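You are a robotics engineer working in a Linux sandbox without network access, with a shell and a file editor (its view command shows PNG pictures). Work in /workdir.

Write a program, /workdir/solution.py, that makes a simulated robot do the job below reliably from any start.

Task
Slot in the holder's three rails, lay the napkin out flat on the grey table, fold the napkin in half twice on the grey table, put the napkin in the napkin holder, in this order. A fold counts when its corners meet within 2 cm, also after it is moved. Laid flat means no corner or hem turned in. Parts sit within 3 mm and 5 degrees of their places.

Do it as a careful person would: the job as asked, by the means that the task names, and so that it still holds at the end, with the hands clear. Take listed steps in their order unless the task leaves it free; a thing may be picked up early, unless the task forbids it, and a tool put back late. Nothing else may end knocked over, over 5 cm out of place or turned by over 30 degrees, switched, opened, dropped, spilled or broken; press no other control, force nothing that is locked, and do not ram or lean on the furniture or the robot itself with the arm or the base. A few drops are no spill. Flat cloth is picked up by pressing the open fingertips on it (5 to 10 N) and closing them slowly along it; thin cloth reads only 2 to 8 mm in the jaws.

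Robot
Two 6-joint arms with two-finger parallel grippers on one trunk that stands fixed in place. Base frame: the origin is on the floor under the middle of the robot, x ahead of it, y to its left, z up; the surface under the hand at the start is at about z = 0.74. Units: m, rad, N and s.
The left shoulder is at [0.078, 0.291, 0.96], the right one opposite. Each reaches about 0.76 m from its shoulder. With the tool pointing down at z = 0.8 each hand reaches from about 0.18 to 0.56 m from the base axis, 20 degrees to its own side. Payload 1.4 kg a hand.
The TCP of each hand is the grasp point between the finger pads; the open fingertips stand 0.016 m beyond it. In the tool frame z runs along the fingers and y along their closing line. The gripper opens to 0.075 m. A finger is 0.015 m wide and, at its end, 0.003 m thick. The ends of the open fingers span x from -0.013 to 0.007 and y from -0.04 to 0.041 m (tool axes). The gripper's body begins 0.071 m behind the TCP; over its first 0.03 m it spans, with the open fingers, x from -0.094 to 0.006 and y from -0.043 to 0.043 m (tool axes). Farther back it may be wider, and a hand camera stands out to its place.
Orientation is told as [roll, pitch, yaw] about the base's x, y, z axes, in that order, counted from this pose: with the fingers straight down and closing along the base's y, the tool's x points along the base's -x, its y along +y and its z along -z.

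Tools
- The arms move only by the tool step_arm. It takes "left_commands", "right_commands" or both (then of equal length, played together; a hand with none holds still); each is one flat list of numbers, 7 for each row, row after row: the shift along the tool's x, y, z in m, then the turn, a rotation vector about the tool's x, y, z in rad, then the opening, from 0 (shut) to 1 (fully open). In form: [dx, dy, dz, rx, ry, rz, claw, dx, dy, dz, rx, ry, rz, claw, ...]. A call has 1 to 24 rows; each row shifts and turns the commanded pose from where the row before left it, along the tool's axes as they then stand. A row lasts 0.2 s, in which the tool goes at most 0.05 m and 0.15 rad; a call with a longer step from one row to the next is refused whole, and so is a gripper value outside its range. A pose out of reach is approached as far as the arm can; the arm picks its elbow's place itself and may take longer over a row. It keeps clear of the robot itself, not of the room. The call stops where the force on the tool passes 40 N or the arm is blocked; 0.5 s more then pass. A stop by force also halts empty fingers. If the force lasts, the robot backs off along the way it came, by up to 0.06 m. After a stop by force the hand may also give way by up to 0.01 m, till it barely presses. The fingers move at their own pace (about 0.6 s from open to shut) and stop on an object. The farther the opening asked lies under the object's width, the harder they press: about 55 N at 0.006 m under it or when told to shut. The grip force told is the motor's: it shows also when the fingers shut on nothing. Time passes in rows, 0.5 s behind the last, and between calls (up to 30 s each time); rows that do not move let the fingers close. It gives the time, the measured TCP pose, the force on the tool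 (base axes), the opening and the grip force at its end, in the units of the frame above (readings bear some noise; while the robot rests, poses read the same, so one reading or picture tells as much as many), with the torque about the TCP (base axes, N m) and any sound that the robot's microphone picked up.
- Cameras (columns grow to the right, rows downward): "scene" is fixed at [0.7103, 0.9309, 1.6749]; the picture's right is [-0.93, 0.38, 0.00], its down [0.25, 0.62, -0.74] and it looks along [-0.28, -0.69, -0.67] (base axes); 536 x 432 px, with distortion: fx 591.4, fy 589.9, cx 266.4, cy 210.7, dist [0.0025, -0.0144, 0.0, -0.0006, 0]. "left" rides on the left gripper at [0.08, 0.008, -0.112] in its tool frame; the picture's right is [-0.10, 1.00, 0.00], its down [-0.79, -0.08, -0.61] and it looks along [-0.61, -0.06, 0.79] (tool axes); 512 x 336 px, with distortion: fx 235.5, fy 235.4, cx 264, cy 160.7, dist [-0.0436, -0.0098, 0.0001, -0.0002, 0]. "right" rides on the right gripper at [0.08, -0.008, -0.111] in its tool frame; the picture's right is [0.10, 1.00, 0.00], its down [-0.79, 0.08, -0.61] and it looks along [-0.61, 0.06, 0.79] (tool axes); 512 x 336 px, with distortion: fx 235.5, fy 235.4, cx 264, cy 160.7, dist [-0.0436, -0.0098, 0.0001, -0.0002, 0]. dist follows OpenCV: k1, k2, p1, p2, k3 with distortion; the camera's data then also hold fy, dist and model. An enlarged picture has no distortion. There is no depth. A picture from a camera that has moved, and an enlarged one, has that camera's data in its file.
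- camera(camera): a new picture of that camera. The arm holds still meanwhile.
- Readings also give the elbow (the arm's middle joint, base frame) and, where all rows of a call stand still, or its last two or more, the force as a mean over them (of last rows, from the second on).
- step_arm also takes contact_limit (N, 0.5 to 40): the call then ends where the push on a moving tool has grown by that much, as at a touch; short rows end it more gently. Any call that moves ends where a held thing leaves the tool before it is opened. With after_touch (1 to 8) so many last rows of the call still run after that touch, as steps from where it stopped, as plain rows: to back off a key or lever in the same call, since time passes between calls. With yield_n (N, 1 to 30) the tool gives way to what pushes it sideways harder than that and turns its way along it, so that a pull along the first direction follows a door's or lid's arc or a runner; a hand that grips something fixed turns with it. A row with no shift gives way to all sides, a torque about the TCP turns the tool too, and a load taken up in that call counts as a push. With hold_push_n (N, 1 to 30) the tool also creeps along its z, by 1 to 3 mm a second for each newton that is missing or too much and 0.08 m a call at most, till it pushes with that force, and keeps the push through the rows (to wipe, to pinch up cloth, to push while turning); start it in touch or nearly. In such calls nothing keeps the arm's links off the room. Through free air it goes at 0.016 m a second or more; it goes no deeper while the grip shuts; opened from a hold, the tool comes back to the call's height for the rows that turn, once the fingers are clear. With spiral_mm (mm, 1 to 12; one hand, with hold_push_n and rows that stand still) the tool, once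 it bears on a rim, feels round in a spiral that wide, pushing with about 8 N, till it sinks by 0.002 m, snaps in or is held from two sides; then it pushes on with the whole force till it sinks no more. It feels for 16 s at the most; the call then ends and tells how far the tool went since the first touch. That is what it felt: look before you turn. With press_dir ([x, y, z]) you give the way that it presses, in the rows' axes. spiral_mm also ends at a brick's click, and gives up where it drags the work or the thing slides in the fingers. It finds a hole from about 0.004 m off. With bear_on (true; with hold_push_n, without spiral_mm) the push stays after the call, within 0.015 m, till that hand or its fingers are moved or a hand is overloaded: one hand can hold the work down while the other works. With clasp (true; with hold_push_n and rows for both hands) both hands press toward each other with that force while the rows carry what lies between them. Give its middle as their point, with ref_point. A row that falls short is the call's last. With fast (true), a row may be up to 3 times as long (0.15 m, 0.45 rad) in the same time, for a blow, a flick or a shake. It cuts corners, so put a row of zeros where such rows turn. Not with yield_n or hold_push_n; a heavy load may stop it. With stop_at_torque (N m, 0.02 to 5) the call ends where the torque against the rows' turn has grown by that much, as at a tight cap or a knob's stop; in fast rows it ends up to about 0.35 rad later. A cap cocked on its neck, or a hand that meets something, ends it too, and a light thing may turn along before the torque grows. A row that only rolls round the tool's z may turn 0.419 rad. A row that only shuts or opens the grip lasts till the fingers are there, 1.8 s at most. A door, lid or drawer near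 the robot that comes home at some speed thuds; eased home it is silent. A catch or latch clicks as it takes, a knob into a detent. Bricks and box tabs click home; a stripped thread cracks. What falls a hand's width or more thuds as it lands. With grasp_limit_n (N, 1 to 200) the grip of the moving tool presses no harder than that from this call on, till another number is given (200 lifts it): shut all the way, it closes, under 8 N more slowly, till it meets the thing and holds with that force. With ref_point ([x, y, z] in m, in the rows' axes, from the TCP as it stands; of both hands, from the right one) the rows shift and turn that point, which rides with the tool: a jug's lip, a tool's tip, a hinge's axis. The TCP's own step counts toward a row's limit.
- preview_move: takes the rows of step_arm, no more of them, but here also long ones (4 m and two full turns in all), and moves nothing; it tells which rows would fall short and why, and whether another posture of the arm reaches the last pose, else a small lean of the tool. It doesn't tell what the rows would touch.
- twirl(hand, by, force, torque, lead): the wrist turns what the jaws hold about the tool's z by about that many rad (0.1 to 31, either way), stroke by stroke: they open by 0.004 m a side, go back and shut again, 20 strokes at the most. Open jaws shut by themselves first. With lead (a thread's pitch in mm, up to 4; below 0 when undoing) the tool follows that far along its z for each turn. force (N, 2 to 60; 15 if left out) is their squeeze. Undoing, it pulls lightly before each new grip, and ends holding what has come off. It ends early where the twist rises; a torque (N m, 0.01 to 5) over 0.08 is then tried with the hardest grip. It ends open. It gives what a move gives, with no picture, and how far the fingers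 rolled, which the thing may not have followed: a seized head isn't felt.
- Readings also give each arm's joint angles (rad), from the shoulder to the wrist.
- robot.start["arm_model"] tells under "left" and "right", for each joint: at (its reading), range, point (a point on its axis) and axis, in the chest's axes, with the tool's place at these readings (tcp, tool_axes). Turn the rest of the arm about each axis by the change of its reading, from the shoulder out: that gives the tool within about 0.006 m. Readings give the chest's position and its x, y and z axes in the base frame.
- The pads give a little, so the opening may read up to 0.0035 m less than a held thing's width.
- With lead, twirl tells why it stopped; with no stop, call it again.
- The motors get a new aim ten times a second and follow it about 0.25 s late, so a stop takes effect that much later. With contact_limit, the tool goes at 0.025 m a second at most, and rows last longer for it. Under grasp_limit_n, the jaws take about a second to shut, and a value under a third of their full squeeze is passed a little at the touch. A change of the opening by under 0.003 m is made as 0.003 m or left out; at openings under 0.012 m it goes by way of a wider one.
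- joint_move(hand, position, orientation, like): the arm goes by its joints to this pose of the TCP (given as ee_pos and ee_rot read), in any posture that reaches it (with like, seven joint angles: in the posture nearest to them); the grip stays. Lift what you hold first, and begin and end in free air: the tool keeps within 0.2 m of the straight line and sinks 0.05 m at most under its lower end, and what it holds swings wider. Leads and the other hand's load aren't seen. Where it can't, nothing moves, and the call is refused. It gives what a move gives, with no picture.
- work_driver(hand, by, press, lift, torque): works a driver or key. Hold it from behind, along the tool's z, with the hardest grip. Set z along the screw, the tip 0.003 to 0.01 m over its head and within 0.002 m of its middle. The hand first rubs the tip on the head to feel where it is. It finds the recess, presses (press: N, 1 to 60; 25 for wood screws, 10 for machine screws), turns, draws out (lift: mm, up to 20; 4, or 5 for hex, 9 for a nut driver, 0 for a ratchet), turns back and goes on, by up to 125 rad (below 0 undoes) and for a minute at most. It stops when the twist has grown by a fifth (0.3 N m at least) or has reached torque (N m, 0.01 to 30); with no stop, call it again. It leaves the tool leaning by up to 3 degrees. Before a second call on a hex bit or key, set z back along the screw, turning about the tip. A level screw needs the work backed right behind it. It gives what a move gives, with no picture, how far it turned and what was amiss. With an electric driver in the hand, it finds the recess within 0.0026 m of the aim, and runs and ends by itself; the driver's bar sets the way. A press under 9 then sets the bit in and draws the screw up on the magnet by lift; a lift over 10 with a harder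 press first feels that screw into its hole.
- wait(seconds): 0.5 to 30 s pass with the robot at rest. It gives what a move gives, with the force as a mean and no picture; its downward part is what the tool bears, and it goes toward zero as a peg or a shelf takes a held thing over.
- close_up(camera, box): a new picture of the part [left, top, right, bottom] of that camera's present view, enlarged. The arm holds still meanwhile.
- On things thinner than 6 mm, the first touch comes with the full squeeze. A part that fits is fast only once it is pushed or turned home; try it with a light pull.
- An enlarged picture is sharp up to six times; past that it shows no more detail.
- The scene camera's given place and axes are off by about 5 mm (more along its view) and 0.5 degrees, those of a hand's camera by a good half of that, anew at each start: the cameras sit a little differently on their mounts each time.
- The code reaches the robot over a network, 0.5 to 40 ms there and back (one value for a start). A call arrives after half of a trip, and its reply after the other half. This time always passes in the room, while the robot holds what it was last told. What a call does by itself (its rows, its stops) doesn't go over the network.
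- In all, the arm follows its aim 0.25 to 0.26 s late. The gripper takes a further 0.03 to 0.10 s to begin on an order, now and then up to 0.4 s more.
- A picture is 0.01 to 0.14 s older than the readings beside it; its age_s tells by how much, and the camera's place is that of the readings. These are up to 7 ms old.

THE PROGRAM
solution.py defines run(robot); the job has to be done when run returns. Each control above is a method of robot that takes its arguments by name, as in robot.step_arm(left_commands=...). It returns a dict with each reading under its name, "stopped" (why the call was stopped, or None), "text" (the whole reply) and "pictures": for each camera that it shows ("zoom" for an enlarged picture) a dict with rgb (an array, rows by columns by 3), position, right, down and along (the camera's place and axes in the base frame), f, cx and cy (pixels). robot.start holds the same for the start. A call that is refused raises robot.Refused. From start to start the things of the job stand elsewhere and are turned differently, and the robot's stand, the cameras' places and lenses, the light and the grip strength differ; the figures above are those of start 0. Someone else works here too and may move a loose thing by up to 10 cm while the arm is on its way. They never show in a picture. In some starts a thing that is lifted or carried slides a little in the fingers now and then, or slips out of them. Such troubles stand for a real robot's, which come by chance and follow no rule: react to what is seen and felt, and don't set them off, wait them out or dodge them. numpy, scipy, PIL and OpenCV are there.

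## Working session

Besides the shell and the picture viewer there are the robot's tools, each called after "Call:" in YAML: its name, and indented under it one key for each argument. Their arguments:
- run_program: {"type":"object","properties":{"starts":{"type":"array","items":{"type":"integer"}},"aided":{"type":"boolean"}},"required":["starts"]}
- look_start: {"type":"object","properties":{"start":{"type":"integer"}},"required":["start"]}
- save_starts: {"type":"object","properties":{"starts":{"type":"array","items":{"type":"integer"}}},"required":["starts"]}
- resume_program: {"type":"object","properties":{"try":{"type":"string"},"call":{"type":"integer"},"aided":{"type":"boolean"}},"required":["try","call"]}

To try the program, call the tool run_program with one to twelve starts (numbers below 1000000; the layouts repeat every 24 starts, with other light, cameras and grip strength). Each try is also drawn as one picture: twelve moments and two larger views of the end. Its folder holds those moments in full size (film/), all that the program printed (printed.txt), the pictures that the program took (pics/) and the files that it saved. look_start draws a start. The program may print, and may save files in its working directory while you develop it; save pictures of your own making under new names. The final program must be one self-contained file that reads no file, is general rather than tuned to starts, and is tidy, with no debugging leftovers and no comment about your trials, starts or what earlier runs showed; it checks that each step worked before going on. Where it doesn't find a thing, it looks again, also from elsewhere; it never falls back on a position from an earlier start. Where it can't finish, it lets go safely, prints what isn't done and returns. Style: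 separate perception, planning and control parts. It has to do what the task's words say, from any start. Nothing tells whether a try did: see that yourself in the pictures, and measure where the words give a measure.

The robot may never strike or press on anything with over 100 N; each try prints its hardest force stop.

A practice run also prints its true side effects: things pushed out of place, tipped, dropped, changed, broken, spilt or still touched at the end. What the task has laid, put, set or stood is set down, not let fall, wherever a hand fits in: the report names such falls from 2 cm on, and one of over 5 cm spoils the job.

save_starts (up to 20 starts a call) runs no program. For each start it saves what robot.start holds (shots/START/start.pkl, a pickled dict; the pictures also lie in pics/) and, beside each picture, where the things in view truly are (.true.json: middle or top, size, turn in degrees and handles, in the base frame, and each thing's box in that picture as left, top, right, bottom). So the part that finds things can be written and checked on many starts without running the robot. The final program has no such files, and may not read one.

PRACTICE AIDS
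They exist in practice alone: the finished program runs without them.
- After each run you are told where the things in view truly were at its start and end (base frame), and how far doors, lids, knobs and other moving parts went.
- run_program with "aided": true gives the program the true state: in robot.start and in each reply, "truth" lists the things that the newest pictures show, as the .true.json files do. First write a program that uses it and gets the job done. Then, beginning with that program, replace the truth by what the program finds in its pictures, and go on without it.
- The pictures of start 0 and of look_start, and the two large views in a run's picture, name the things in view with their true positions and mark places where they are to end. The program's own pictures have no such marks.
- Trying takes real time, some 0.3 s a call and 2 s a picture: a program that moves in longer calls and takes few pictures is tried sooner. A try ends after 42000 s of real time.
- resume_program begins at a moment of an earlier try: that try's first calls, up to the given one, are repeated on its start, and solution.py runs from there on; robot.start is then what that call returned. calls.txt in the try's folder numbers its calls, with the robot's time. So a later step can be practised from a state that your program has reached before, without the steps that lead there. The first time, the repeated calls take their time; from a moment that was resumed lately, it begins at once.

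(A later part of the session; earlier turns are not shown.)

```bash
cd /workdir && cat parts/p78*
```

```text
class Folder:
    """Folds the napkin in half twice, and puts it in the holder. Each step gives the sheet that it leaves, or None."""

    RIDGE_OPENING, INSET = 0.045, 0.018
    ALLOWANCE = {"left": 0.0, "right": 0.002}

    def __init__(self, bench):
        self.bench, self.rig, self.hands = bench, bench.rig, ClothHands(bench)
        self.crease, self.holds, self.open_corners = None, {}, []
        self.tilts = {self.rig.left: 0.002, self.rig.right: -0.02}

    def find_corner(self, arm, sheet, corner, hover, z=TABLE_Z + 0.001):
        """The frame of one of the sheet's corners, as the camera sees it from close by. None if it is not there."""
        self.bench.travel({arm: hover}, JAW_TRAVEL)
        DEV['tag'] = 'corner'  #DEV
        points = sheet.outline_in(Sight(self.rig.look(arm.name), z))
        points = points[np.linalg.norm(points - sheet.at(*corner), axis=1) < 0.1]
        seen = sheet.fitted(points, 1e-4) if len(points) > 70 else None
        if seen: log('  corner', arm.name, corner, len(points), ((seen.at(*corner) - sheet.at(*corner)) @ sheet.frame.R * 1000).round(1), round(seen.frame.yaw - sheet.frame.yaw, 3))  #DEV
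        if seen is None or np.linalg.norm((points - seen.at(*corner))[:, :2], axis=1).min() > 0.015:
            return None
        return Pose(seen.at(*corner), seen.frame.R)

    def bring_to(self, sheet, place):
        """Slides the quarter to a place. Where that rolls its last crease under, it draws it back a little."""
        step = sheet.frame
        for _ in range(8):
            sheet = self.bench.see_sheet(step, QUARTERED)
            if sheet is None or sheet.half.max() > 1.25 * QUARTERED[0]:
                return None
            self.open_corners, turn = [sheet.at(1, -1)], wrap(place.yaw - sheet.frame.yaw)
            if sheet.half[0] < QUARTERED[0] - 0.009:
                step, place = sheet.frame @ Pose(0.06 * AHEAD), place @ Pose(0.02 * AHEAD)
            elif norm(sheet.frame.p - place.p) > 0.035 or abs(turn) > 0.15:
                step = flat_pose(place.p, sheet.frame.yaw + np.clip(1.2 * turn, -1.3, 1.3))
            else:
                return Sheet(sheet.frame, QUARTERED)
            spots = [sheet.frame.p] + sorted((sheet.at(u, v) for u in (-0.4, 0.4) for v in (-0.4, 0.4)), key=lambda spot: norm(spot - step.p))
            if not self.hands.slide(spots, step @ sheet.frame.inverse()):
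                return None
        return None

    def find_middle(self, arm, sheet, pose):
        """Where the middle line ends on this arm's side: it looks at both corners, with the hand standing as in pose.

        The sheet's x runs across the middle line. Gives None if it sees neither corner."""
        side = np.sign((sheet.frame.inverse() @ pose.p)[1])
        seen = self.bench.look_over(arm, sheet, tool_yaw(pose), TABLE_Z + 0.002)
        if seen is None:
            return None
        for run in (0.13, 0.1, 0.07, 0.04, 0.0):
            raised = carry_pose(pose @ FINGERTIP + (0.1 - 0.3 * run) * UP, tool_yaw(pose), np.clip(pose.R[:, 2] @ direction(tool_yaw(pose)), -0.3, 0.3))
            hovers = {end: arm.chain.solve(raised.shifted(end * run * sheet.frame.R[:, 0]))[0] for end in (-1, 1)}
            if all(arm.chain.off_stand(q) > 0.035 for q in hovers.values()):
                break
        corners = {end: self.find_corner(arm, seen, (end, side), arm.chain.forward(q)) for end, q in hovers.items()}
        found = [corner.p - end * HALF_SIDE * seen.frame.R[:, 0] for end, corner in corners.items() if corner is not None]
        return np.mean(found, axis=0) if found else None

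    def lay(self, crease):
        """Lifts the pinched line and draws it down to its place. The right hand lets go of it. Tells whether the left one keeps it."""
        rig, right = self.rig, self.rig.right
        paths = [crease.path(arm) for arm in self.bench.arms]
        for speed, *parts in zip((0.02, 0.015), *paths):
            rig.move(*[dict(zip(self.bench.arms, map(Way, poses))) for poses in zip(*parts)], speed=speed)
            if len(self.hands.holding()) < 2:
                return False
        rig.settle(self.bench.arms, 0.003)
        zoom(rig, 'z-laid', crease.end @ [0.08, 0, 0]); log('  widths', [a.width for a in self.bench.arms])  #DEV
        rig.move({right: Way(opening=0.018)}, *[{right: Way(crease.station(right, *where))} for where in
                                                ((-0.007, 0.012), (-0.025, 0.02, 0.2), (-0.02, 0.08, 0.1))], speed=0.012)
        return bool(self.hands.holding())

    def ridge_pose(self, arm, sheet):
        """The pinch at this arm's end of the middle line, or None. It allows for the outer layer's longer way round the second fold."""
        bench, inset = self.bench, -self.INSET * arm.side * sheet.frame.R[:, 1]
        outside = pinch_pose(arm, sheet.at(0, arm.side) + inset, heading(inset), 0.0, bench.holder)[0]
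        bench.rest([] if self.hands.holding() else [self.rig.other(arm)])
        middle = None if outside is None else self.find_middle(arm, sheet, outside)
        if middle is None:
            return None
        return pinch_pose(arm, middle + inset + self.ALLOWANCE[arm.name] * sheet.frame.R[:, 0], sheet.frame.yaw - np.pi / 2, 0.0, bench.holder, 0.25 - 0.05 * arm.side)[0]

    def pinch_ridge(self, sheet):
        """Pinches up both ends of the middle line. Tells whether both hands hold it in a single pleat."""
        for _ in range(3):
            poses = {arm: self.ridge_pose(arm, sheet) for arm in self.bench.arms if arm not in self.hands.holding()}
            log('FOLD', {a.name: p and (p @ FINGERTIP).round(3).tolist() + [round(tool_yaw(p), 2), round(float(np.arccos(-p.R[2, 2])), 2), round(self.tilts[a], 3)] for a, p in poses.items()})  #DEV
            if None in poses.values():
                break
            self.bench.travel({arm: hovering(pose) for arm, pose in poses.items()}, self.RIDGE_OPENING)
            for arm in self.hands.pinch({arm: tilted(pose, self.tilts[arm]) for arm, pose in poses.items()}, self.RIDGE_OPENING, within=0.0025):
                self.tilts[arm] += np.clip(4 * self.hands.drifts.get(arm, 0.0), -0.015, 0.015)
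            for arm in [arm for arm in self.hands.holding() if arm.width > 0.004]:
                self.hands.unpinch([arm], self.RIDGE_OPENING)
            if len(self.hands.holding()) == 2:
                return True
        for arm in self.hands.holding():
            self.hands.unpinch([arm], self.RIDGE_OPENING)
        return False

    def halve(self, sheet):
        """Pinches up the middle line, lifts that, and lays both halves down behind it."""
        self.open_corners = []
        if not self.pinch_ridge(sheet):
            return None
        zoom(self.rig, 'z-pinched', sheet.frame.p)  #DEV
        place = half_place(self.bench.holder)
        self.crease = CreasePoses(*self.bench.arms, place)
        return Sheet(place, HALVED) if self.lay(self.crease) else None

    def hand_over(self, sheet, crease):
        """The left hand lays its end of the crease on a finger of the right one, which runs up to that end and takes it.

        Gives the frame of the sheet's near open corner as each arm has it, or None."""
        rig, (left, right) = self.rig, self.bench.arms
        own = Pose(sheet.at(-1, 1), sheet.frame.R)

        def under(x, back=0.0, z=0.008, opening=0.04):
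            return own @ HemPoses.holding([x, HemPoses.HOLD[1] - back, z], 0.0, opening).turned(3 * (x - 0.035) * UP, [x, HemPoses.HOLD[1], z])

        rig.go(left, crease.station(left, 0.002, 0.035, -0.4), speed=0.012, settle=0.004)
        self.bench.travel({right: under(0.085, 0.06, 0.05)}, 0.04)
        DEV['tag'] = 'before'; rig.look('right'); hem_shot(rig, {left: own}, 'before')  #DEV
        rig.go(right, under(0.08, 0.04), speed=0.02, settle=0.003)
        rig.go(right, under(0.08), speed=0.012, free=False)
        rig.move({left: Way(crease.station(left, 0.0, 0.028, -0.3))}, {left: Way(opening=0.018)},
                 *[{left: Way(crease.station(left, *where, -0.4).shifted(-out * own.R[:, 0]))} for out, *where in
                   ((0.0, -0.004, 0.028), (0.0, -0.018, 0.034), (0.03, -0.015, 0.08), (0.03, 0.06, 0.09))], speed=0.012, free=False)
        rig.go(right, under(HemPoses.HOLD[0]), speed=0.012, free=False, settle=0.004)
        DEV['tag'] = 'trace'  #DEV
        end = outer_corner(rig.look("right"), own @ Pose(-HALF_SIDE * LEFT), -1, 0.018, 0.06)
        end = -0.012 if end is None else np.clip(end[0], -0.03, 0.01)
        log('  depth right', end)  #DEV
        x = HemPoses.HOLD[0] + min(end, 0.0)
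        rig.move({right: Way(under(x))}, {right: Way(under(x, opening=0.0), 0.0)}, {right: Way()}, speed=0.009, free=False)
        self.holds[right] = np.array([x - end, 0.03, 0.0])
        corner = self.find_corner(left, sheet, (-1, 1), own @ carry_pose([0.02, -0.03, 0.08], -0.9), TABLE_Z + 0.002)
        if corner is None or not self.hands.holding():
            return None
        return {left: self.feel_table(Pose(at_height(corner.p, TABLE_Z), own.R)), right: own @ Pose(end * AHEAD)}

    def feel_table(self, frame):
        """This frame of the open corner, at the height at which the left hand's lower finger meets the table before it."""
        arm = self.rig.left
        high, low, down = (frame @ HemPoses.tracing([-0.03, -0.05, z], 0.25) for z in (0.06, 0.015, 0.0))
        self.rig.move({arm: Way(high, JAW_TRAVEL)}, {arm: Way(low)}, speed=0.02, settle=0.003)
        self.hands.touch_down({arm: down})
        height = (arm.pose @ down.inverse() @ frame @ [-0.03, -0.05, 0.0])[2] - TABLE_Z
        log('  FELT', round(height * 1000, 1))  #DEV
        self.rig.go(arm, low, speed=0.02)
        return frame.shifted(np.clip(height, -0.01, 0.012) * UP)

    def take_hem(self, frames):
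        """Lifts the end of the crease, and takes the hem's corner with the left hand. Tells whether both hands hold."""
        rig, (left, right), grip = self.rig, self.bench.arms, HemPoses.GRIP

        def tracing(tip, roll=0.0, opening=JAW_TRAVEL):
            return {left: Way(frames[left] @ HemPoses.tracing(tip, roll, opening), opening)}

        def lifting(height, raised):
            return {right: Way(frames[right] @ HemPoses.holding([self.holds[right][0], HemPoses.HOLD[1] + 0.004, height], raised))}

        rig.move(tracing([-0.025, -0.05, 0.06], 0.3) | lifting(0.05, 1.0), tracing([-0.022, -0.118, 0.03], 0.4),
                 tracing([-0.02, -0.122, 0.014], 0.4), speed=0.02, settle=0.003)
        hem_shot(rig, frames, 'ready'); rig.look('left')  #DEV
        rig.move(tracing([0.03, -0.122, 0.012], 0.35), tracing([0.032, -0.085, 0.013], 0.2), tracing(grip) | lifting(0.03, 0.6), speed=0.012, free=False)
        hem_shot(rig, frames, 'at')  #DEV
        seen = outer_corner(rig.look("left"), frames[left], 1, 0.022, 0.03)
        log('  held', None if seen is None else (seen[:2] * 1000).round())  #DEV
        self.holds[left] = at_height(grip if seen is None else grip - 0.4 * (seen + seen[1] * AHEAD), 0.0)
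        rig.move(tracing(grip + 0.003 * UP, 0.0, 0.0), {left: Way()}, speed=0.009, free=False)
        hem_shot(rig, frames, 'aside')  #DEV
        return len(self.hands.holding()) == 2

    def follow(self, turn, stations, speed):
        """Takes the held hem through these stations. Tells whether both hands keep it."""
        self.rig.move(*[{arm: Way(turn.pose(arm, *station)) for arm in self.bench.arms} for station in stations], speed=speed, free=False)
        hem_shot(self.rig, turn.corners, f'at{stations[-1][1]}')  #DEV
        return len(self.hands.holding()) == 2

    def hang(self, turn):
        """Lifts the sheet by the held hem, and levels that till the sheet hangs straight. Tells whether both hands keep it."""
        right, stations = self.rig.right, HemTurn.RISE
        for _ in range(4):
            if not self.follow(turn, stations, 0.02):
                return False
            self.rig.settle(self.bench.arms, 0.003)
            low = outer_corner(self.rig.look("right"), turn.corners[right] @ Pose(-0.09 * AHEAD), -1, 0.03, 0.1)
            log('  hang', low, turn.slope)  #DEV
            if low is None or abs(low[1]) < 0.012:
                break
            turn.slope, stations = turn.slope - 0.55 * low[1], stations[-1:]
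        return True

    def turn_hem(self, turn):
        """Hangs the sheet up, lays its free half down, and brings the held half back over that. Tells whether both hands keep it.

        Each hand aims at the corner that it sees under its own."""
        if not self.hang(turn):
            return False
        for speed, stations, reach in HemTurn.DOWN:
            if not self.follow(turn, stations, speed):
                return False
            turn.aim({arm: outer_corner(self.rig.look(arm.name), turn.corners[arm], arm.side, 0.002, reach, slants)
                      for arm, slants in zip(self.bench.arms, ((0.35, 2.8), (0.8,)))})
        return True

    def release(self, turn, arm):
        """Opens a hand on the landed hem, and draws it out sideways."""
        self.rig.go(arm, turn.leaving(arm, 0.0, JAW_TRAVEL), JAW_TRAVEL, speed=0.009, free=False)
        self.rig.go(arm, turn.leaving(arm, 0.06, 0.04), 0.04, speed=0.012, free=False)
        self.hands.withdraw([arm])

    def see_corners(self, frame):
        """Where in this frame, at the quarter's open corner, the layers' corners lie, the top one first. None if they don't show."""
        arm = self.rig.left
        self.bench.travel({arm: view_pose(arm, frame @ [0.033, -0.033, 0.0], -1.0, 0.3, 0.3) or arm.goal}, JAW_TRAVEL)
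        DEV['tag'] = 'w-mend'  #DEV
        view = self.rig.look(arm.name)
        outer = outer_corner(view, frame, 1, 0.003, 0.06)
        if outer is None:
            return None
        corner = flat_pose(outer, 0.75 * np.pi)
        DEV['tag'] = 's-mend'  #DEV
        corners = layer_corners(self.rig.zoom(frame @ corner @ [-0.014, 0.0, 0.0], 0.05, arm.name, view), frame @ corner)
        return None if corners is None else corner @ corners

    def land(self, turn):
        """Lays the held hem on the lower one. The left hand lets go of it, and gives the layers' corners as it then sees them."""
        left = self.rig.left
        self.follow(turn, [HemTurn.LANDED], 0.012)
        self.rig.settle(self.bench.arms, 0.003)
        hem_shot(self.rig, turn.corners, 'land')  #DEV
        self.release(turn, left)
        hem_shot(self.rig, turn.corners, 'left')  #DEV
        self.open_corners = [turn.corners[left].p]
        corners = self.see_corners(turn.corners[left])
        if corners is not None: log('MEND', round(widest_gap(corners) * 1000), (top_shift(corners)[:2] * 1000).round(), (corners[:, :2] * 1000).round().tolist())  #DEV
        return corners

    def quarter(self, sheet):
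        """Brings the near end of the halved napkin onto the far one. The quarter's x points from its last crease to its hems.

        The right hand keeps hold while the left one looks at the corners. Where the top one is off, that takes it again and shifts it."""
        frames = self.hand_over(sheet, self.crease)
        self.open_corners = [sheet.at(-1, 1), sheet.at(1, 1)]
        if frames is None or not any(self.take_hem(frames) for _ in range(2)):
            return None
        turn = HemTurn(frames, self.holds)
        if not self.turn_hem(turn):
            return None
        corners, before = self.land(turn), 0.05
        while corners is not None and CORNERS_MEET < widest_gap(corners) < before - 0.004 and norm(top_shift(corners)) > 0.007:
            if not self.take_hem(turn.frames):
                return None
            turn.shift(top_shift(corners))
            corners, before = self.land(turn), widest_gap(corners)
        self.release(turn, self.rig.right)
        self.bench.rest([self.rig.right])
        return Sheet(turn.place, QUARTERED) if corners is None or widest_gap(corners) < 1.4 * CORNERS_MEET else None

    def scoop(self, crease):
        """Takes a crease, whose x points into the cloth, by its faces with the left hand. Tells whether that holds it.

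        One finger rests on the table like a dustpan, and the right hand slides the napkin up it. That rolls the crease over,
        so the finger runs along under it before the jaws shut."""
        rig, (left, right), inward, press = self.rig, self.bench.arms, crease.R[:, 0], -6.0 * UP

        def pan(y, z, opening=0.04, x=-0.011):
            return crease @ scoop_pose([x, y, z], 0.0, np.pi, opening)

        end = pinch_pose(right, crease @ [0.04, 0.02, 0.0], crease.yaw + np.pi, 1.1, self.bench.holder, 0.4)[0]
        if end is None:
            return False
        begin = end.shifted(0.04 * inward)
        self.bench.travel({left: pan(0.04, 0.07, x=-0.025), right: hovering(begin)}, 0.04)
        rig.move({left: Way(pan(0.04, 0.012)), right: Way(begin.shifted(0.015 * UP), 0.06)}, speed=0.025, settle=0.003)
        self.hands.rock(self.hands.touch_down({right: begin}))
        rig.go(left, pan(0.04, -0.004), push=-4.0 * UP, speed=0.006, free=False)
        rig.go(right, right.goal.shifted(-0.05 * inward), push=press, speed=0.008, free=False)
        rig.move({left: Way(pan(0.04, 0.01)), right: Way(right.pose, push=press)}, {left: Way(pan(-0.025, 0.01))}, speed=0.009, free=False)
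        DEV['tag'] = 'under'; rig.look("left"); hem_shot(rig, {left: crease}, 'under')  #DEV
        rig.move({left: Way(pan(0.0, 0.01))}, {left: Way(pan(0.0, 0.012, 0.0), 0.0)}, {left: Way()}, speed=0.009, free=False)
        log('  scooped', left.width)  #DEV
        self.hands.withdraw([right] if self.hands.holding() else [left, right])
        return bool(self.hands.holding())

    def tow_in(self, arm):
        """Draws the held crease over the right rail, and lays it down before the left one."""
        inside = self.bench.holder @ flat_pose([0.0, 0.0, BASE_TOP], -np.pi / 2)

        def station(x, z, lean, opening=0.0):
            return {arm: Way(inside @ scoop_pose([x, -0.009, z], 0.0, np.pi, opening, lean), opening)}

        self.rig.move(station(0.2, 0.066, 0.85), speed=0.015); zoom(self.rig, 'z-tow', inside @ [.25, 0, 0])  #DEV
        self.rig.move(station(0.2, 0.066, 0.85), station(0.11, 0.066, 0.7), station(0.05, 0.06, 0.6), station(-0.04, 0.028, 0.6),
                      station(-0.052, 0.014, 0.55), speed=0.015, settle=0.003)
        zoom(self.rig, 'z-laid', inside.p)  #DEV
        self.rig.move(station(-0.068, 0.014, 0.3, 0.03), station(-0.085, 0.028, 0.1, 0.04), station(-0.085, 0.08, 0.1, 0.04), speed=0.012, free=False)

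    def check_inside(self, arm):
        """The quarter, if it lies neatly between the rails; else None."""
        self.bench.look_at_holder(arm)
        inside = self.bench.holder @ flat_pose([0.0, 0.0, BASE_TOP], -np.pi / 2)
        sheet = self.bench.check_quarter(arm, inside, 0.3)
        zoom(self.rig, 'z-inside', inside.p, .15)  #DEV
        return sheet if sheet is not None and np.abs(inside.inverse() @ sheet.frame.p)[:2].max() < 0.035 else None

    def put_in_holder(self, sheet):
        """Turns the quarter's last crease to the holder and, if its corners meet, scoops it up and draws it in."""
        bench, (left, right) = self.bench, self.bench.arms
        for _ in range(4):
            bench.look_at_holder(left)
            beside = flat_pose(bench.holder @ [-0.015, -0.35, 0.0], bench.holder.yaw - 1.5)
            sheet = self.bring_to(sheet, beside)
            sheet = sheet and bench.check_quarter(right, sheet.frame, 0.8)
            if sheet is None:
                return None
            if 'noput' in DEV: return sheet  #DEV
            bench.rest([right])
            seen = bench.look_over(left, sheet, -0.7, TABLE_Z + 0.008)
            if seen is not None and self.scoop(flat_pose(seen.at(-1, 0), seen.frame.yaw)):
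                self.tow_in(left)
                return self.check_inside(left)
        return None
```

```bash
cd /workdir && cat parts/p32* parts/p34* && cat parts/p72*
```

```text
class Sheet:
    """The napkin lying as a rectangle: frame is its middle, half its half sizes.

    Once it is measured, faults tells how far the cloth's outline strays from each point of the rim; nan where that didn't show."""

    RIM = np.array([point for s in np.linspace(-1, 1, 12, endpoint=False) for point in ((s, -1), (1, s), (-s, 1), (-1, -s))])
    CORNERS = np.abs(RIM).min(axis=1) == 1

    def __init__(self, frame, half):
        self.frame, self.half, self.faults = frame, np.array(half, float), None

    @classmethod
    def around(cls, napkin, half, yaw):
        """The rectangle of these half sizes, the longer one first, that covers the napkin best, turned as near to yaw as can be."""
        box = cv2.boxPoints(cv2.minAreaRect(napkin.points[:, :2].astype(np.float32)))
        longer = max(box[1] - box[0], box[2] - box[1], key=norm)
        period = np.pi / 2 if half[0] == half[1] else np.pi
        return cls(flat_pose(at_height(box.mean(axis=0), TABLE_Z), yaw + wrap(heading(longer) - yaw, period)), half)

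    def at(self, u, v):
        """The point at these parts of the half sizes."""
        return self.frame @ [u * self.half[0], v * self.half[1], 0.0]

    @property
    def rim(self):
        return np.array([self.at(u, v) for u, v in self.RIM])

    def outline_in(self, sight):
        local = self.frame.inverse() @ TABLE_CHART.points(TABLE_Z)
        points, seen = sight.outline((np.abs(local[..., :2]) < self.half + 0.02).all(axis=-1))
        return points[seen]

    def fitted(self, points, give=0.004):
        """The rectangle that fits outline points best. Its half sizes may give by about so much."""
        sheet = self
        for scale in (0.02, 0.01, 0.005, 0.003, 0.003):
            local = (sheet.frame.inverse() @ points)[:, :2]
            axis = (np.abs(local) - sheet.half).argmax(axis=1)
            normal = np.eye(2)[axis] * np.sign(local)
            errors = (local * normal).sum(axis=1) - sheet.half[axis]
            slopes = np.c_[normal, local[:, 0] * normal[:, 1] - local[:, 1] * normal[:, 0], np.abs(normal)]
            weights = 1 / (1 + (errors / scale) ** 2) / 0.01 ** 2
            firm = 1 / np.square([0.03, 0.03, 0.3, give, give])
            step = np.linalg.solve(slopes.T @ (weights[:, None] * slopes) + np.diag(firm),
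                                   slopes.T @ (weights * errors) + firm * np.r_[0, 0, 0, self.half - sheet.half])
            sheet = Sheet(sheet.frame @ flat_pose([step[0], step[1], 0.0], step[2]), sheet.half + step[3:])
        return sheet

    def measured(self, sight):
        """This sheet as a picture shows it, or None."""
        points = self.outline_in(sight)
        if len(points) < 150:
            return None
        sheet = self.fitted(points)
        shown = ndimage.map_coordinates(ndimage.binary_erosion(sight.known, iterations=6), TABLE_CHART.index(sheet.rim).T, order=0)
        gaps = np.linalg.norm(sheet.rim[:, None, :2] - points[None, :, :2], axis=-1).min(axis=1)
        sheet.faults = np.where(shown, gaps, np.nan)
        return sheet

    def has_size(self, half):
        return np.abs(self.half - half - 0.002).max() < (0.006 if (half == SPREAD).all() else 0.014)

    def ragged(self, half):
        """The points of the rim where a sheet of these half sizes lacks a corner or a piece of hem, or has cloth sticking out."""
        return self.rim[self.faults > (0.01 + 0.0025 * self.CORNERS if (half == SPREAD).all() else 0.018)]

    def is_neat(self, half):
        return self.has_size(half) and len(self.ragged(half)) == 0 and np.isnan(self.faults).mean() < 0.4


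def measure_sheet(sight, half, yaw, keep_out):
    """The cloth in a picture as a rectangle of about these half sizes. None if there is none."""
    napkin = Napkin([sight], keep_out)
    return Sheet.around(napkin, half, yaw).measured(sight) if napkin.found else None


def outer_corner(view, frame, side, height, reach, slants=(0.8,)):
    """Where in this frame the cloth's corner lies that points to -x and to this side along y. None if none shows within reach.

    It is the mean of the outermost points in the directions with these slants, which lies between the corners of two layers."""
    rows, columns = np.nonzero(ndimage.binary_opening(view.purple > 0.14, np.ones((3, 3))))
    pixels = np.c_[columns, rows]
    points = view.on_level(pixels, frame.p[2] + height)
    local = frame.inverse() @ points

    def outermost(among, slant):
        return among[np.argsort(local[among, 0] - slant * side * local[among, 1])[:5]]

    near = np.flatnonzero((np.abs(local[:, :2]) < reach + 0.04).all(axis=1) & ((points - view.pose.p) @ view.pose.R[:, 2] > 0))
    tip = outermost(near, 0.8)
    if len(near) < 300 or not view.shows(pixels[tip], 3).all() or np.abs(local[tip, :2]).max() > reach:
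        return None
    near = near[np.linalg.norm(local[near] - local[tip].mean(axis=0), axis=1) < 0.03]
    return at_height(np.mean([local[outermost(near, slant)] for slant in slants], axis=(0, 1)), 0.0)


def layer_corners(view, frame):
    """Where in this frame, whose x points out of a folded napkin's corner, the corners of its layers show. None if they don't.

    The top layer's comes first: it ends where a wedge no longer fits between the edges' shadows. The others are tips of the outline."""
    chart = Chart((-0.075, -0.055), (0.035, 0.055), 0.00025)
    pixels = view.project(frame @ chart.points(0.001))
    shown = view.shows(pixels, 4)
    parts = ndimage.label(ndimage.binary_opening(view.sample(view.purple, pixels) > 0.14, np.ones((5, 5))))[0]
    cloth = ndimage.binary_fill_holes(parts == 1 + np.bincount(parts.ravel(), minlength=2)[1:].argmax())
    inner = ndimage.binary_erosion(cloth & shown, iterations=6)
    if inner.sum() < 5000:
        return None
    shade = np.log(view.rgb.sum(axis=2, dtype=np.float32) + 10)
    steep = view.sample(ndimage.gaussian_gradient_magnitude(shade - cv2.GaussianBlur(shade, (0, 0), 4.0), 1.5), pixels)
    edges = np.clip(steep / np.median(steep[inner]) - 3.0, 0, 1)
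    wedge = cv2.fillConvexPoly(np.zeros((141, 61), np.float32), np.array([[30, 140], [0, 70], [0, 0], [60, 0], [60, 70]]), 1.0)
    clear = np.argwhere(inner & (cv2.filter2D(np.maximum(edges, ~cloth) * shown, -1, wedge, anchor=(30, 140)) < 25))
    reach = (cloth * np.arange(len(cloth))[:, None]).max(axis=0)
    tips = [(reach[column], column) for column in signal.find_peaks(reach, prominence=4)[0] if shown[reach[column], column]]
    DEBUG['stack'] = (edges * cloth, cloth, clear, tips)  #DEV
    if len(clear) == 0 or not tips:
        return None
    top = view.on_level(pixels[tuple(clear[-1])], frame.p[2] + 0.006)
    return np.vstack([frame.inverse() @ top, chart.point(tips, 0.001)])


def widest_gap(corners):
    return np.linalg.norm(corners[:, None] - corners, axis=-1).max()


def top_shift(corners, spare=0.007):
    """The shift that brings the first of these corners within so much of the farthest one."""
    way = at_height(max(corners - corners[0], key=norm), 0.0)
    return unit(way) * max(0.0, norm(way) - spare)


def corner_gap(view, frame):
    """How far apart the layers' corners lie at this frame; inf if they don't show.

    Seen aslant, the hems' mirror images make tips of their own, so those well behind the top corner are left out."""
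    corners, eye = layer_corners(view, frame), frame.inverse() @ view.pose.p
    if corners is None:
        return np.inf
    if norm(eye[:2]) > 0.5 * eye[2]:
        corners = corners[corners[:, 0] > corners[0, 0] - 0.008]
    return widest_gap(corners)


# =============================================================================
# The job: handling cloth
# =============================================================================

def tilted(pose, angle):
    """The pose with one finger lowered and the other raised."""
    return pose.turned(angle * unit(np.cross(pose.R[:, 1], UP)), pose @ FINGERTIP)


class ClothHands:
    """Pinches, lifts and lays the napkin."""

    PRESS = 8.0
    HOLDS = 0.0006

    def __init__(self, bench):
        self.bench, self.rig, self.drifts = bench, bench.rig, {}

    def holding(self):
        return [arm for arm in self.bench.arms if arm.opening == 0 and arm.width > self.HOLDS]

    def touch_down(self, poses):
        """Lowers the fingertips from just over the table onto it. Gives the poses at the height where they stand."""
        for depth in (0.006, 0.014):
            down = {arm: Way(pose.shifted(-depth * UP)) for arm, pose in poses.items()
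                    if depth < 0.01 or arm.miss[2] > -0.003}
            if down and not self.rig.move(down, speed=0.006, free=False):
                break
        for arm in poses:
            arm.stay()
        return {arm: tip_pose(arm.tip, pose.R) for arm, pose in poses.items()}

    def rock(self, standing, on_table=()):
        """Presses the standing fingertips down, and rocks them till both bear."""
        self.rig.move(*[{arm: Way(tilted(pose, 0.01 * part), push=-self.PRESS * UP) for arm, pose in standing.items()}
                        for part in (1.0, 1.1, -1.0, -1.1, 0.0, 0.1)], speed=0.05, free=False)
        for arm in standing:
            log('  pressed', arm.name, ((arm.tip - standing[arm] @ FINGERTIP) * 1000).round(1), 'tilt %.1f' % np.degrees(arm.pose.R[2, 1]))  #DEV
            if arm in on_table:
                self.bench.calibration.add_touch(arm, TABLE_Z + 0.001)
            arm.stay()
            arm.lead[:3] = 0.0

    def pinch(self, poses, opening, on_table=(), within=np.inf):
        """Presses the open fingertips on the cloth, within so much of their places, and shuts them. Gives the arms that hold none.

        drifts then tells how far each hand was drawn toward the finger that bore harder."""
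        rig = self.rig
        if not rig.move({arm: Way(pose.shifted(0.015 * UP), opening) for arm, pose in poses.items()}, speed=0.025, settle=0.002):
            self.withdraw(poses)
            return list(poses)
        standing = self.touch_down(poses)
        slips = {arm: at_height(standing[arm].p - pose.p, 0.0) for arm, pose in poses.items()}
        log('  slips', {a.name: (s @ poses[a].R[:, 1] * 1000).round(1) for a, s in slips.items()})  #DEV
        if any(abs(slips[arm] @ pose.R[:, 1]) > within for arm, pose in poses.items()):
            rig.move({arm: Way(arm.goal.shifted(0.012 * UP)) for arm in poses}, speed=0.012)
            rig.move({arm: Way(pose.shifted(0.015 * UP - slips[arm])) for arm, pose in poses.items()}, speed=0.025, settle=0.002)
            standing = self.touch_down({arm: pose.shifted(-slips[arm]) for arm, pose in poses.items()})
            log('  slips', {a.name: ((standing[a].p - p.p) @ p.R[:, 1] * 1000).round(1) for a, p in poses.items()})  #DEV
        self.rock(standing, on_table)
        ends, tips = {arm: arm.goal for arm in poses}, {arm: arm.tip for arm in poses}
        for press in self.PRESS * np.array([0.9, 0.4, 0.1, -0.1]):
            done = rig.move({arm: Way(end, 0.0, -press * UP) for arm, end in ends.items()},
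                            *[{arm: Way(push=-(press - less) * UP) for arm in poses} for less in (0.4, 0.8)],
                            speed=0.009, free=False)
            if done and all(arm.squeeze > 30 or arm.width < self.HOLDS for arm in poses):
                break
        self.drifts = {arm: (arm.tip - tip) @ arm.pose.R[:, 1] for arm, tip in tips.items()}
        rig.move({arm: Way(arm.goal.shifted(0.012 * UP)) for arm in poses}, speed=0.012)
        peep(rig, 'shut', poses)  #DEV
        log('  widths', {a.name: a.width for a in poses}, opening, 'drifts', [round(1000 * float(d), 1) for d in self.drifts.values()])  #DEV
        return [arm for arm in poses if arm not in self.holding()]

    def unpinch(self, arms, opening):
        """Undoes a pinch: the fingertips press the cloth flat again as they open."""
        self.rig.move({arm: Way(arm.goal.shifted(-0.012 * UP), push=-4.0 * UP) for arm in arms},
                      {arm: Way(opening=opening, push=-4.2 * UP) for arm in arms}, speed=0.009, free=False)
        self.withdraw(arms)

    def withdraw(self, arms):
        for arm in arms:
            arm.stay()
        self.rig.move({arm: Way(arm.goal.shifted(0.015 * UP)) for arm in arms},
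                      {arm: Way(backed_off(arm.goal.shifted(0.04 * UP), 0.04)) for arm in arms}, speed=0.025)

    def let_go(self, arms, opening=0.04):
        self.rig.move({arm: Way(arm.goal.shifted(0.001 * UP), opening) for arm in arms},
                      *[{arm: Way(arm.goal.shifted(rise * UP)) for arm in arms} for rise in (0.002, 0.004)], speed=0.025)
        self.withdraw(arms)

    def put_down(self):
        """Lowers what the hands still hold to the table, and lets go of it."""
        arms = self.holding()
        if arms:
            drop = min(arm.tip[2] - TABLE_Z - 0.01 - 0.02 * abs(arm.pose.R[2, 1]) for arm in arms)
            low = {arm: arm.goal.shifted(-drop * UP) for arm in arms}
            self.rig.move({arm: Way(pose) for arm, pose in low.items()}, speed=0.015, free=False)
            self.rig.move({arm: Way(opening=0.04) for arm in arms}, {arm: Way(backed_off(arm.goal, 0.07)) for arm in arms}, speed=0.015, free=False)

    def bear_on(self, poses):
        self.rig.move({arm: Way(pose.shifted(0.015 * UP)) for arm, pose in poses.items()}, speed=0.025, settle=0.003)
        self.rock(self.touch_down(poses))

    def press_along(self, *strokes):
        """Presses the open fingertips on the cloth, and takes it along through strokes, each a list of poses for each arm.

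        The hands go from one stroke to the next in turn, so that one of them always holds the cloth down."""
        for number, paths in enumerate(strokes):
            firsts = {arm: poses[0] for arm, poses in paths.items()}
            if number == 0:
                self.bench.travel({arm: hovering(pose) for arm, pose in firsts.items()}, 0.06)
                self.bear_on(firsts)
            else:
                for arm, pose in firsts.items():
                    self.rig.move({arm: Way(arm.goal.shifted(0.025 * UP))}, {arm: Way(pose.shifted(0.03 * UP))}, speed=0.025, free=False)
                    self.bear_on({arm: pose})
            slips = {arm: arm.tip - pose @ FINGERTIP for arm, pose in firsts.items()}
            self.rig.move(*[{arm: Way(pose.shifted(slips[arm]), push=-6.0 * UP) for arm, pose in zip(paths, poses)}
                            for poses in list(zip(*paths.values()))[1:]], speed=0.012, free=False)
            if len(paths) > 1: zoom(self.rig, 'z-comb', [.37, -.13, .74], .25)  #DEV
            if len(strokes) > 1 and number == 0 and 'release' in DEV: self.withdraw(paths); self.rig.robot.wait(seconds=2); zoom(self.rig, 'z-comb-free', [.37, -.13, .74], .25)  #DEV
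        self.withdraw(strokes[-1])

    def slide(self, spots, motion):
        """Slides the cloth by a motion, with one hand on one of these spots. Tells whether a hand could."""
        paths = plan_slide(self.bench.arms, spots, motion, self.bench.holder)
        log('SLIDE', paths and [(a.name, (p[0] @ FINGERTIP).round(3), (p[-1] @ FINGERTIP).round(3), round(motion.yaw, 2)) for a, p in paths.items()])  #DEV
        if paths:
            self.bench.rest([arm for arm in self.bench.arms if arm not in paths])
            self.press_along(paths)
        return bool(paths)

    @staticmethod
    def abreast(yaws, middle, across, span, tilt=0.0):
        """The leg that holds the hands so far apart about a middle; across points to the left hand.

        tilt leans the fingers away from the robot. They lean toward each other as the span and the arms' reach need it."""
        leg = {}
        for arm, yaw in yaws.items():
            tip = middle + arm.side * span / 2 * across
            lean = np.clip(max(4 * (0.28 - span), 9 * (norm((tip - arm.chain.base)[:2]) - 0.485)), 0.0, 0.6)
            leg[arm] = Way(tip_pose(tip, rot(-tilt * across) @ tool_axes(yaw, -arm.side * lean * across)))
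        return leg

    def stretch(self, yaws, middle, across, span, most):
        """Draws the hands apart till the cloth between them is taut. Gives that span."""
        left, right = self.rig.left, self.rig.right
        reached = (left.tip - right.tip) @ across
        while span < most and len(self.holding()) == 2:
            span, before = min(span + 0.015, most), reached
            self.rig.move(self.abreast(yaws, middle, across, span), speed=0.015, free=False)
            reached = (left.tip - right.tip) @ across
            log(f'  stretch {span:.3f} reached {reached:.3f}', left.width, right.width)  #DEV
            if reached < span - 0.014 or reached < min(span - 0.006, before + 0.008):
                return reached - 0.004
        return span
```

```bash
cd /workdir && cat parts/p70* && cat parts/p00*
```

```text
# =============================================================================
# The job: looking round
# =============================================================================

class Bench:
    """The robot at the table: gets about, looks, and keeps track of the holder."""

    TRAVEL_Z = TABLE_Z + 0.11

    def __init__(self, robot):
        self.rig = Rig(robot)
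        self.arms = list(self.rig.arms.values())
        self.calibration = None
        self.slotted = []

    @property
    def holder(self):
        return self.calibration.holder

    @property
    def keep_out(self):
        """The part of the table's plan beyond the holder, where other pink things stand."""
        return TABLE_CHART.points(TABLE_Z)[..., 1] > self.holder.p[1] + BASE_HALF

    def travel(self, goals, opening=None, settle=0.0):
        """Takes the arms to these poses, rising clear of the table first. An arm that gets stuck draws off and tries again."""
        for _ in range(3):
            rise = {arm: Way(arm.goal.shifted((self.TRAVEL_Z - arm.tip[2]) * UP)) for arm in goals
                    if arm.tip[2] < self.TRAVEL_Z - 0.03}
            joints = {arm: arm.chain.solve(rise[arm].pose, arm.goal_q)[0] if arm in rise else arm.goal_q for arm in self.arms}
            idle = [arm for arm in self.arms if arm.tip[2] > self.TRAVEL_Z - 0.03 and arm.opening > 0]
            swings = [{arm: Way(pose, opening if arm in goals else None, swing=True) for arm, pose in stage.items()}
                      for stage in plan_route(joints, goals, idle)]
            done = self.rig.move(*([rise] if rise else []), *swings, speed=0.04, free=False)
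            if done or all(arm.pose.gap(pose)[0] < 0.03 and arm.pose.gap(pose)[1] < 0.2 for arm, pose in goals.items()):
                break
            log('  STUCK')  #DEV
            for arm in goals:
                room = at_height([0.36, 0.25 * arm.side], max(arm.tip[2], self.TRAVEL_Z))
                self.rig.go(arm, arm.goal.shifted(0.06 * unit(room - arm.tip)), free=False)
        for arm in goals:
            self.rig.renew(arm)
        if settle:
            self.rig.settle(list(goals), settle)

    def rest(self, arms, place=rest_pose):
        away = {arm: pose for arm, pose in zip(arms, map(place, arms)) if norm(pose.p - arm.pose.p) > 0.03}
        if away:
            self.travel(away)

    def sight_holder(self, arm, view, anew=False):
        """Measures the holder in a hand's picture; anew, it may have been moved. Gives its pose in that picture, or None."""
        guess, score = spot_holder(view, self.holder)
        if score < 0.1:
            return None
        seen, agree, spread = fit_holder(view, guess, np.r_[[0.02] * 3, [0.08] * 3],
                                         rails=[guess @ place for place in self.slotted], pearls=PEARLS if anew else ())
        log(f'  holder {arm.name} score {score:.2f} agree {agree}', len(DEBUG.get('pearls', ())))  #DEV
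        if agree < (50 if anew else 90):
            return None
        if anew:
            self.calibration.forget_holder(seen)
        self.calibration.add_holder(arm, view, seen, spread)
        return seen

    def look_at_holder(self, arm, yaw=0.0):
        """Finds the holder again. Gives a picture of the whole of it, and its pose in that picture."""
        for turn in yaw + np.array([0.0, 0.0, 0.3, -0.3, 0.6]):
            pose = view_pose(arm, self.holder.p - 0.04 * direction(turn), turn, 0.36, 0.55)
            if pose is not None:
                self.travel({arm: pose}, JAW_TRAVEL)
                view, before = self.rig.look(arm.name), self.holder
                seen = self.sight_holder(arm, view, anew=True)
                if seen is not None and norm(self.holder.p - before.p) < 0.025:
                    return view, seen
        raise Halt("the holder was lost from sight")

    def find_holder(self):
        """Finds the holder, and learns from pictures of it where the hands truly are."""
        DEV['tag'] = 'cal'  #DEV
        self.rest(self.arms)
        holder, score = max((spot_holder(self.rig.look(camera)) for camera in ("scene",) + HANDS), key=lambda s: s[1])
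        if score < 0.15:
            raise Halt("the holder was not found")
        self.calibration = Calibration(self.arms, holder)
        for arm in (self.rig.right, self.rig.left):
            views = []
            for turn, height in ((0.0, 0.36), (1.3, 0.34), (0.7, 0.25), (-0.7, 0.25), (-1.4, 0.34)):
                pose = view_pose(arm, self.holder.p, heading(outward(arm, self.holder.p)) + turn * arm.side, height)
                if pose is not None:
                    self.travel({arm: pose})
                    views.append(self.rig.look(arm.name))
                    self.sight_holder(arm, views[-1])
            self.calibration.add_fingertips(arm, views)
            if arm is self.rig.right:
                self.rest([arm])
        log('CAL', (self.calibration.state * 1000).round(0))  #DEV
        self.place_scene_camera()

    def clear_view(self, points):
        """Takes the arms out of the scene camera's view of these points."""
        self.rest(self.arms, lambda arm: out_of_sight(arm, self.rig.scene.pose.p, points))

    def place_scene_camera(self):
        """Learns from the holder where the scene camera truly is."""
        self.clear_view(self.holder @ box_corners(np.zeros(3), (BASE_HALF, BASE_HALF, 0.0)))
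        view = self.rig.look("scene")
        guess, score = spot_holder(view, self.holder)
        seen, agree, _ = fit_holder(view, guess, np.r_[[0.02] * 3, [0.009] * 3], reaches=(4, 3, 2))
        log(f'SCENE score {score:.2f} agree {agree}', (seen.error_to(self.holder) * 1000).round())  #DEV
        if agree > 80 and norm(seen.p - self.holder.p) < 0.05:
            self.rig.scene_error = self.holder @ seen.inverse()

    def sight_of(self, view, z):
        """What a picture shows of cloth at this height, clear of the holder's posts and rails."""
        rail = np.vstack([box_corners(np.zeros(3), RAIL_HALF * [part, 1, 1]) for part in (0.2, 0.6, 1.0)])
        view.mark_hulls(self.holder, POSTS + [place @ rail for place in self.slotted], 0.0)
        return Sight(view, z)

    def sheet_in(self, view, place, half):
        """The napkin as a sheet of about these half sizes that is turned most like this place, or None."""
        layers = np.prod(SPREAD / half)
        sheet = measure_sheet(self.sight_of(view, place.p[2] + 0.002 * layers), half, place.yaw, self.keep_out)
        napkin_truth(f'check{layers:.0f}'); fold_truth(f'GAPS{layers:.0f}')  #DEV
        if sheet: f = sheet.faults; log('SHEET', (sheet.frame.p[:2] * 1000).round(), round(sheet.frame.yaw, 2), (sheet.half * 2000).round(), 'rim', np.sort(f[np.isfinite(f)] * 1000)[::-1][:5].round(), 'unseen', np.isnan(f).sum(), 'place', (place.p[:2] * 1000).round(), round(place.yaw, 2))  #DEV
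        return sheet

    def look_over(self, arm, sheet, yaw, z):
        """The sheet, which stands so high, as this arm's camera sees it from above. None if it is not there."""
        pose = view_pose(arm, sheet.frame.p - (sheet.half[1] - 0.08) * direction(yaw), yaw, 0.3, 0.25)
        if pose is None:
            return sheet
        self.travel({arm: pose}, JAW_TRAVEL)
        DEV['tag'] = 'over'  #DEV
        seen = sheet.measured(self.sight_of(self.rig.look(arm.name), z))
        if seen: log('  over', arm.name, ((sheet.frame.inverse() @ seen.frame).p * 1000).round(1), round(seen.frame.yaw - sheet.frame.yaw, 3), (seen.half * 2000).round(), (seen.faults[:4] * 1000).round())  #DEV
        return seen if seen is not None and norm(seen.frame.p - sheet.frame.p) < 0.04 else None

    def see_sheet(self, place, half):
        """The napkin about this place on the table as a sheet, or None. A hand looks at a corner that the scene camera can't see."""
        self.clear_view(Sheet(place, half + 0.02).rim)
        DEV['tag'] = 'z-check'  #DEV
        sheet = self.sheet_in(self.rig.zoom(place.p, half[0] + 0.085), place, half)
        if sheet is not None and sheet.has_size(half) and len(sheet.ragged(half)) == 0:
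            hidden = sheet.rim[np.isnan(sheet.faults) & Sheet.CORNERS] - sheet.frame.p
            for arm in [arm for arm in self.arms if (arm.side * hidden[:, 1] > 0).any()]:
                seen = self.look_over(arm, sheet, -0.7 * arm.side, TABLE_Z + 0.003)
                sheet.faults = np.where(np.isnan(sheet.faults), (seen or sheet).faults, sheet.faults)
        return sheet

    def check_quarter(self, arm, place, yaw):
        """The quarter about this place, if it lies neatly and its corners meet; else None.

        The hand looks toward yaw at the open corner, from above and from low down, where the layers' edges cast shadows."""
        sheet = Sheet(place, QUARTERED)
        for target, height, slant in ((0.6, 0.3, 0.3), (0.87, 0.17, 1.2)):
            pose = view_pose(arm, sheet.at(target, -target), yaw, height, slant)
            if pose is None:
                return None
            self.travel({arm: pose}, JAW_TRAVEL)
            DEV['tag'] = tag = 'w-' + ('holder' if place.p[2] > TABLE_Z + .004 else 'table') + ('-top' if slant < 1 else '-low')  #DEV
            view = self.rig.look(arm.name)
            if sheet.faults is None:
                sheet = self.sheet_in(view, place, QUARTERED)
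                if sheet is None or not sheet.has_size(QUARTERED) or len(sheet.ragged(QUARTERED)):
                    return None
                DEV['tag'] = 'c' + tag[1:]; f = flat_pose(at_height(sheet.at(1, 1), place.p[2]), sheet.frame.yaw + np.pi / 4); log('  crease ends', round(1000 * min(1, corner_gap(self.rig.zoom(f @ [-0.014, 0, 0], 0.05, arm.name, view), f))))  #DEV
            corner = flat_pose(at_height(sheet.at(1, -1), place.p[2]), sheet.frame.yaw - np.pi / 4)
            DEV['tag'] = 's' + tag[1:]  #DEV
            gap = corner_gap(self.rig.zoom(corner @ [-0.014, 0.0, 0.0], 0.05, arm.name, view), corner)
            c = corners_true(); log('GAP', tag[2:], round(1000 * min(gap, 1)), 'true', c is not None and round(1000 * np.linalg.norm(c[:, None] - c, axis=-1).max()))  #DEV
            if gap > CORNERS_MEET:
                return None
        return Sheet(sheet.frame, QUARTERED)

    def find_napkin(self, near):
        """Surveys the table round this place, then the holder, and then the table's far end."""
        for place in (near, self.holder.p - [0.05, 0.08, 0.0], near - [0.0, 0.25, 0.0]):
            napkin = self.survey(place)
            if napkin is not None and napkin.found:
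                return napkin
        raise Halt("the napkin was not found")

    def survey(self, near):
        """Looks at the napkin from both sides, and again where part of it was not seen."""
        rig, sights, napkin = self.rig, [], None
        goals = {arm: view_pose(arm, near + [0.0, 0.1 * arm.side, 0.0], -arm.side * np.pi / 2, 0.36, 0.5)
                 for arm in self.arms}
        for _ in range(5):
            goals = {arm: pose for arm, pose in goals.items() if pose is not None}
            if not goals:
                break
            self.travel(goals, JAW_TRAVEL)
            sights += [Sight(rig.look(arm.name)) for arm in goals]
            napkin = Napkin(sights, self.keep_out)
            if not napkin.found or len(napkin.unseen) < 40:
                break
            gap = napkin.unseen[np.linalg.norm(napkin.unseen - napkin.unseen.mean(axis=0), axis=1).argmin()]
            arm = rig.left if gap[1] > 0.05 else rig.right
            self.rest([rig.other(arm)])
            goals = {arm: view_pose(arm, gap, heading(outward(arm, gap)), 0.35)}
        return napkin
"""Builds the napkin holder, spreads the napkin, folds it twice and puts it in the holder."""

import copy
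import itertools

import cv2
import numpy as np
from scipy import ndimage, signal
from scipy.spatial.transform import Rotation

HANDS = ("left", "right")
TABLE_Z, TABLE_BEFORE = 0.74, 0.29
NEAREST_X = 0.21
STAND_FRONT, STAND_Z, STAND_HALF = 0.16, 0.82, 0.03

# The holder, measured from the middle of its underside.
BASE_HALF, BASE_TOP = 0.127, 0.008
MIRROR_HALF = 0.104
POST_AT, POST_HALF, POST_TOP = 0.115, 0.010, 0.038
CHEEK_TOP = 0.0275
PEARL_Z, PEARL_RADIUS = 0.0445, 0.007
PEARLS = np.array([[x, y, PEARL_Z] for x in (-POST_AT, POST_AT) for y in (-POST_AT, POST_AT)])

RAIL_LENGTH, RAIL_WIDTH, RAIL_HEIGHT = 0.208, 0.012, 0.024
RAIL_HALF = np.array([RAIL_LENGTH, RAIL_WIDTH, RAIL_HEIGHT]) / 2
LYING_HALF = RAIL_HALF[[0, 2, 1]]
DEBUG = {}  #DEV

JAW_TRAVEL = 0.075
FINGERTIP = np.array([-0.003, 0.0, 0.016])
FINGER_SHAPE = ((0.005, 0, 0.016), (0.005, 0.003, 0.016), (-0.010, 0, 0.016), (0.015, 0.016, -0.05),
                (0.017, 0.019, -0.069), (-0.05, 0, -0.069), (0.0, 0.019, -0.075))

NAPKIN_SIDE, CORNERS_MEET = 0.33, 0.019
SPREAD, HALVED, QUARTERED = (NAPKIN_SIDE / np.array(parts) for parts in ((2, 2), (2, 4), (4, 4)))
```

```bash
cd /workdir && cat sv.py; grep -v "^    t=\|cal chi\|RESYNC" runs/122_start226/log.txt | cut -c1-170 | tail -32
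```

```text
# python sv.py run cam tagprefix cols scale [crop l,t,r,b] [slice]
from lib import *
import re
ims=[]; os.system('rm -f view/a.png')
for run in sum([sorted(glob.glob('runs/'+g)) for g in sys.argv[1].split(',')],[]):
  for cam in sys.argv[2].split(','):
    L=[m for m in re.findall(r'  pic (\d+) (\w+) (\S+)',open(run+'/log.txt').read()) if m[1]==cam and any(m[2].startswith(t) for t in sys.argv[3].split(','))]
    for n,c,t in eval('L[%s]'%(sys.argv[7] if len(sys.argv)>7 else ':')):
        d=pickle.load(open(f'{run}/rec/{int(n):03d}.pkl','rb')); im=cv2.imdecode(d['pic']['rgb'],1); sc=float(sys.argv[5])
        if c=='scene': im=cv2.resize(im,(512,412))[38:374]
        if len(sys.argv)>6 and sys.argv[6]!='-': l,t0,r,bm=eval(sys.argv[6]); im=im[t0:bm,l:r]
        im=cv2.resize(im,None,fx=sc,fy=sc,interpolation=cv2.INTER_AREA if sc<1 else cv2.INTER_CUBIC); text(im,f"{run.split('start')[-1]}:{n} {t}"); ims.append(im)
grid(ims,'view/a.png',int(sys.argv[4])); print(len(ims))
    truth: rail [ -2. 112.  73.] yaw 0.0 tilt 14 [0.787, 0.839] believed [ -1.1 111.2  71.8] 179.3 holder [0.439 0.156] 0
  pic 31 left wedged
  hold [-0.   0.6 -0.1] w 0.0109 holder left agree 104 [ 1.1  5.7 -2.5  9.   1.1  2.9]
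    truth: rail [ -1. 116.  33.] yaw 0.0 tilt 12 [0.76, 0.787] believed [ -0.  115.8  31.9] 179.7 holder [0.439 0.156] 0
  STATE left 0.024 [ 0.  -0.8 11.9] [11.9 -0.6 -0.3] [-5.4, -5.2, 3.4] 0.0109
  STATE left 0.011 [ 0.9  2.9 -2. ] [ 1.4 -0.1 -0.2] [-0.3, 0.2, 5.8] 0.0109
  pic 32 left inspect
  holder left score 0.40 agree 183 3
  pic 33 left inspect
  holder left score 0.43 agree 182 3
INSPECT [[-0.4, -0.2], [-0.6, 0.1], [nan, nan]] [[1.7, 2.5], [-0.9, -0.2], [nan, nan]] seated 2 TRUE [[-248, -35, 12, 0], [-1, 115, 20, 0], [115, -1, 20, 0]]
  pic 34 left rails
RAILS [([0.185, 0.125], -86)] strays 0
  ROUTE gap 0.030 [3] [['left'], ['left']]
  pic 35 left examine
  EXAMINE [0.185 0.125] []
  pic 36 left rails
RAILS [([0.18, 0.112], -82)] strays 0
  pic 37 left rails
RAILS [] strays 0
LYING [([0.133, -0.171], -94, 0.64), ([0.512, 0.18], -87, 0.62), ([0.336, 0.173], -99, 0.58), ([0.403, 0.18], -80, 0.57), ([0.512, 0.2], -58, 0.57), ([0.487, 0.202], -46,
  pic 38 left examine
  EXAMINE [0.512 0.18 ] []
  pic 39 left examine
  EXAMINE [0.336 0.173] []
  pic 40 left examine
  EXAMINE [0.403 0.18 ] []
  pic 41 left rails
RAILS [([0.189, 0.123], -86)] strays 0
  pic 42 left rails
RAILS [([0.191, 0.127], -86)] strays 0
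HALT a rail was not found
```

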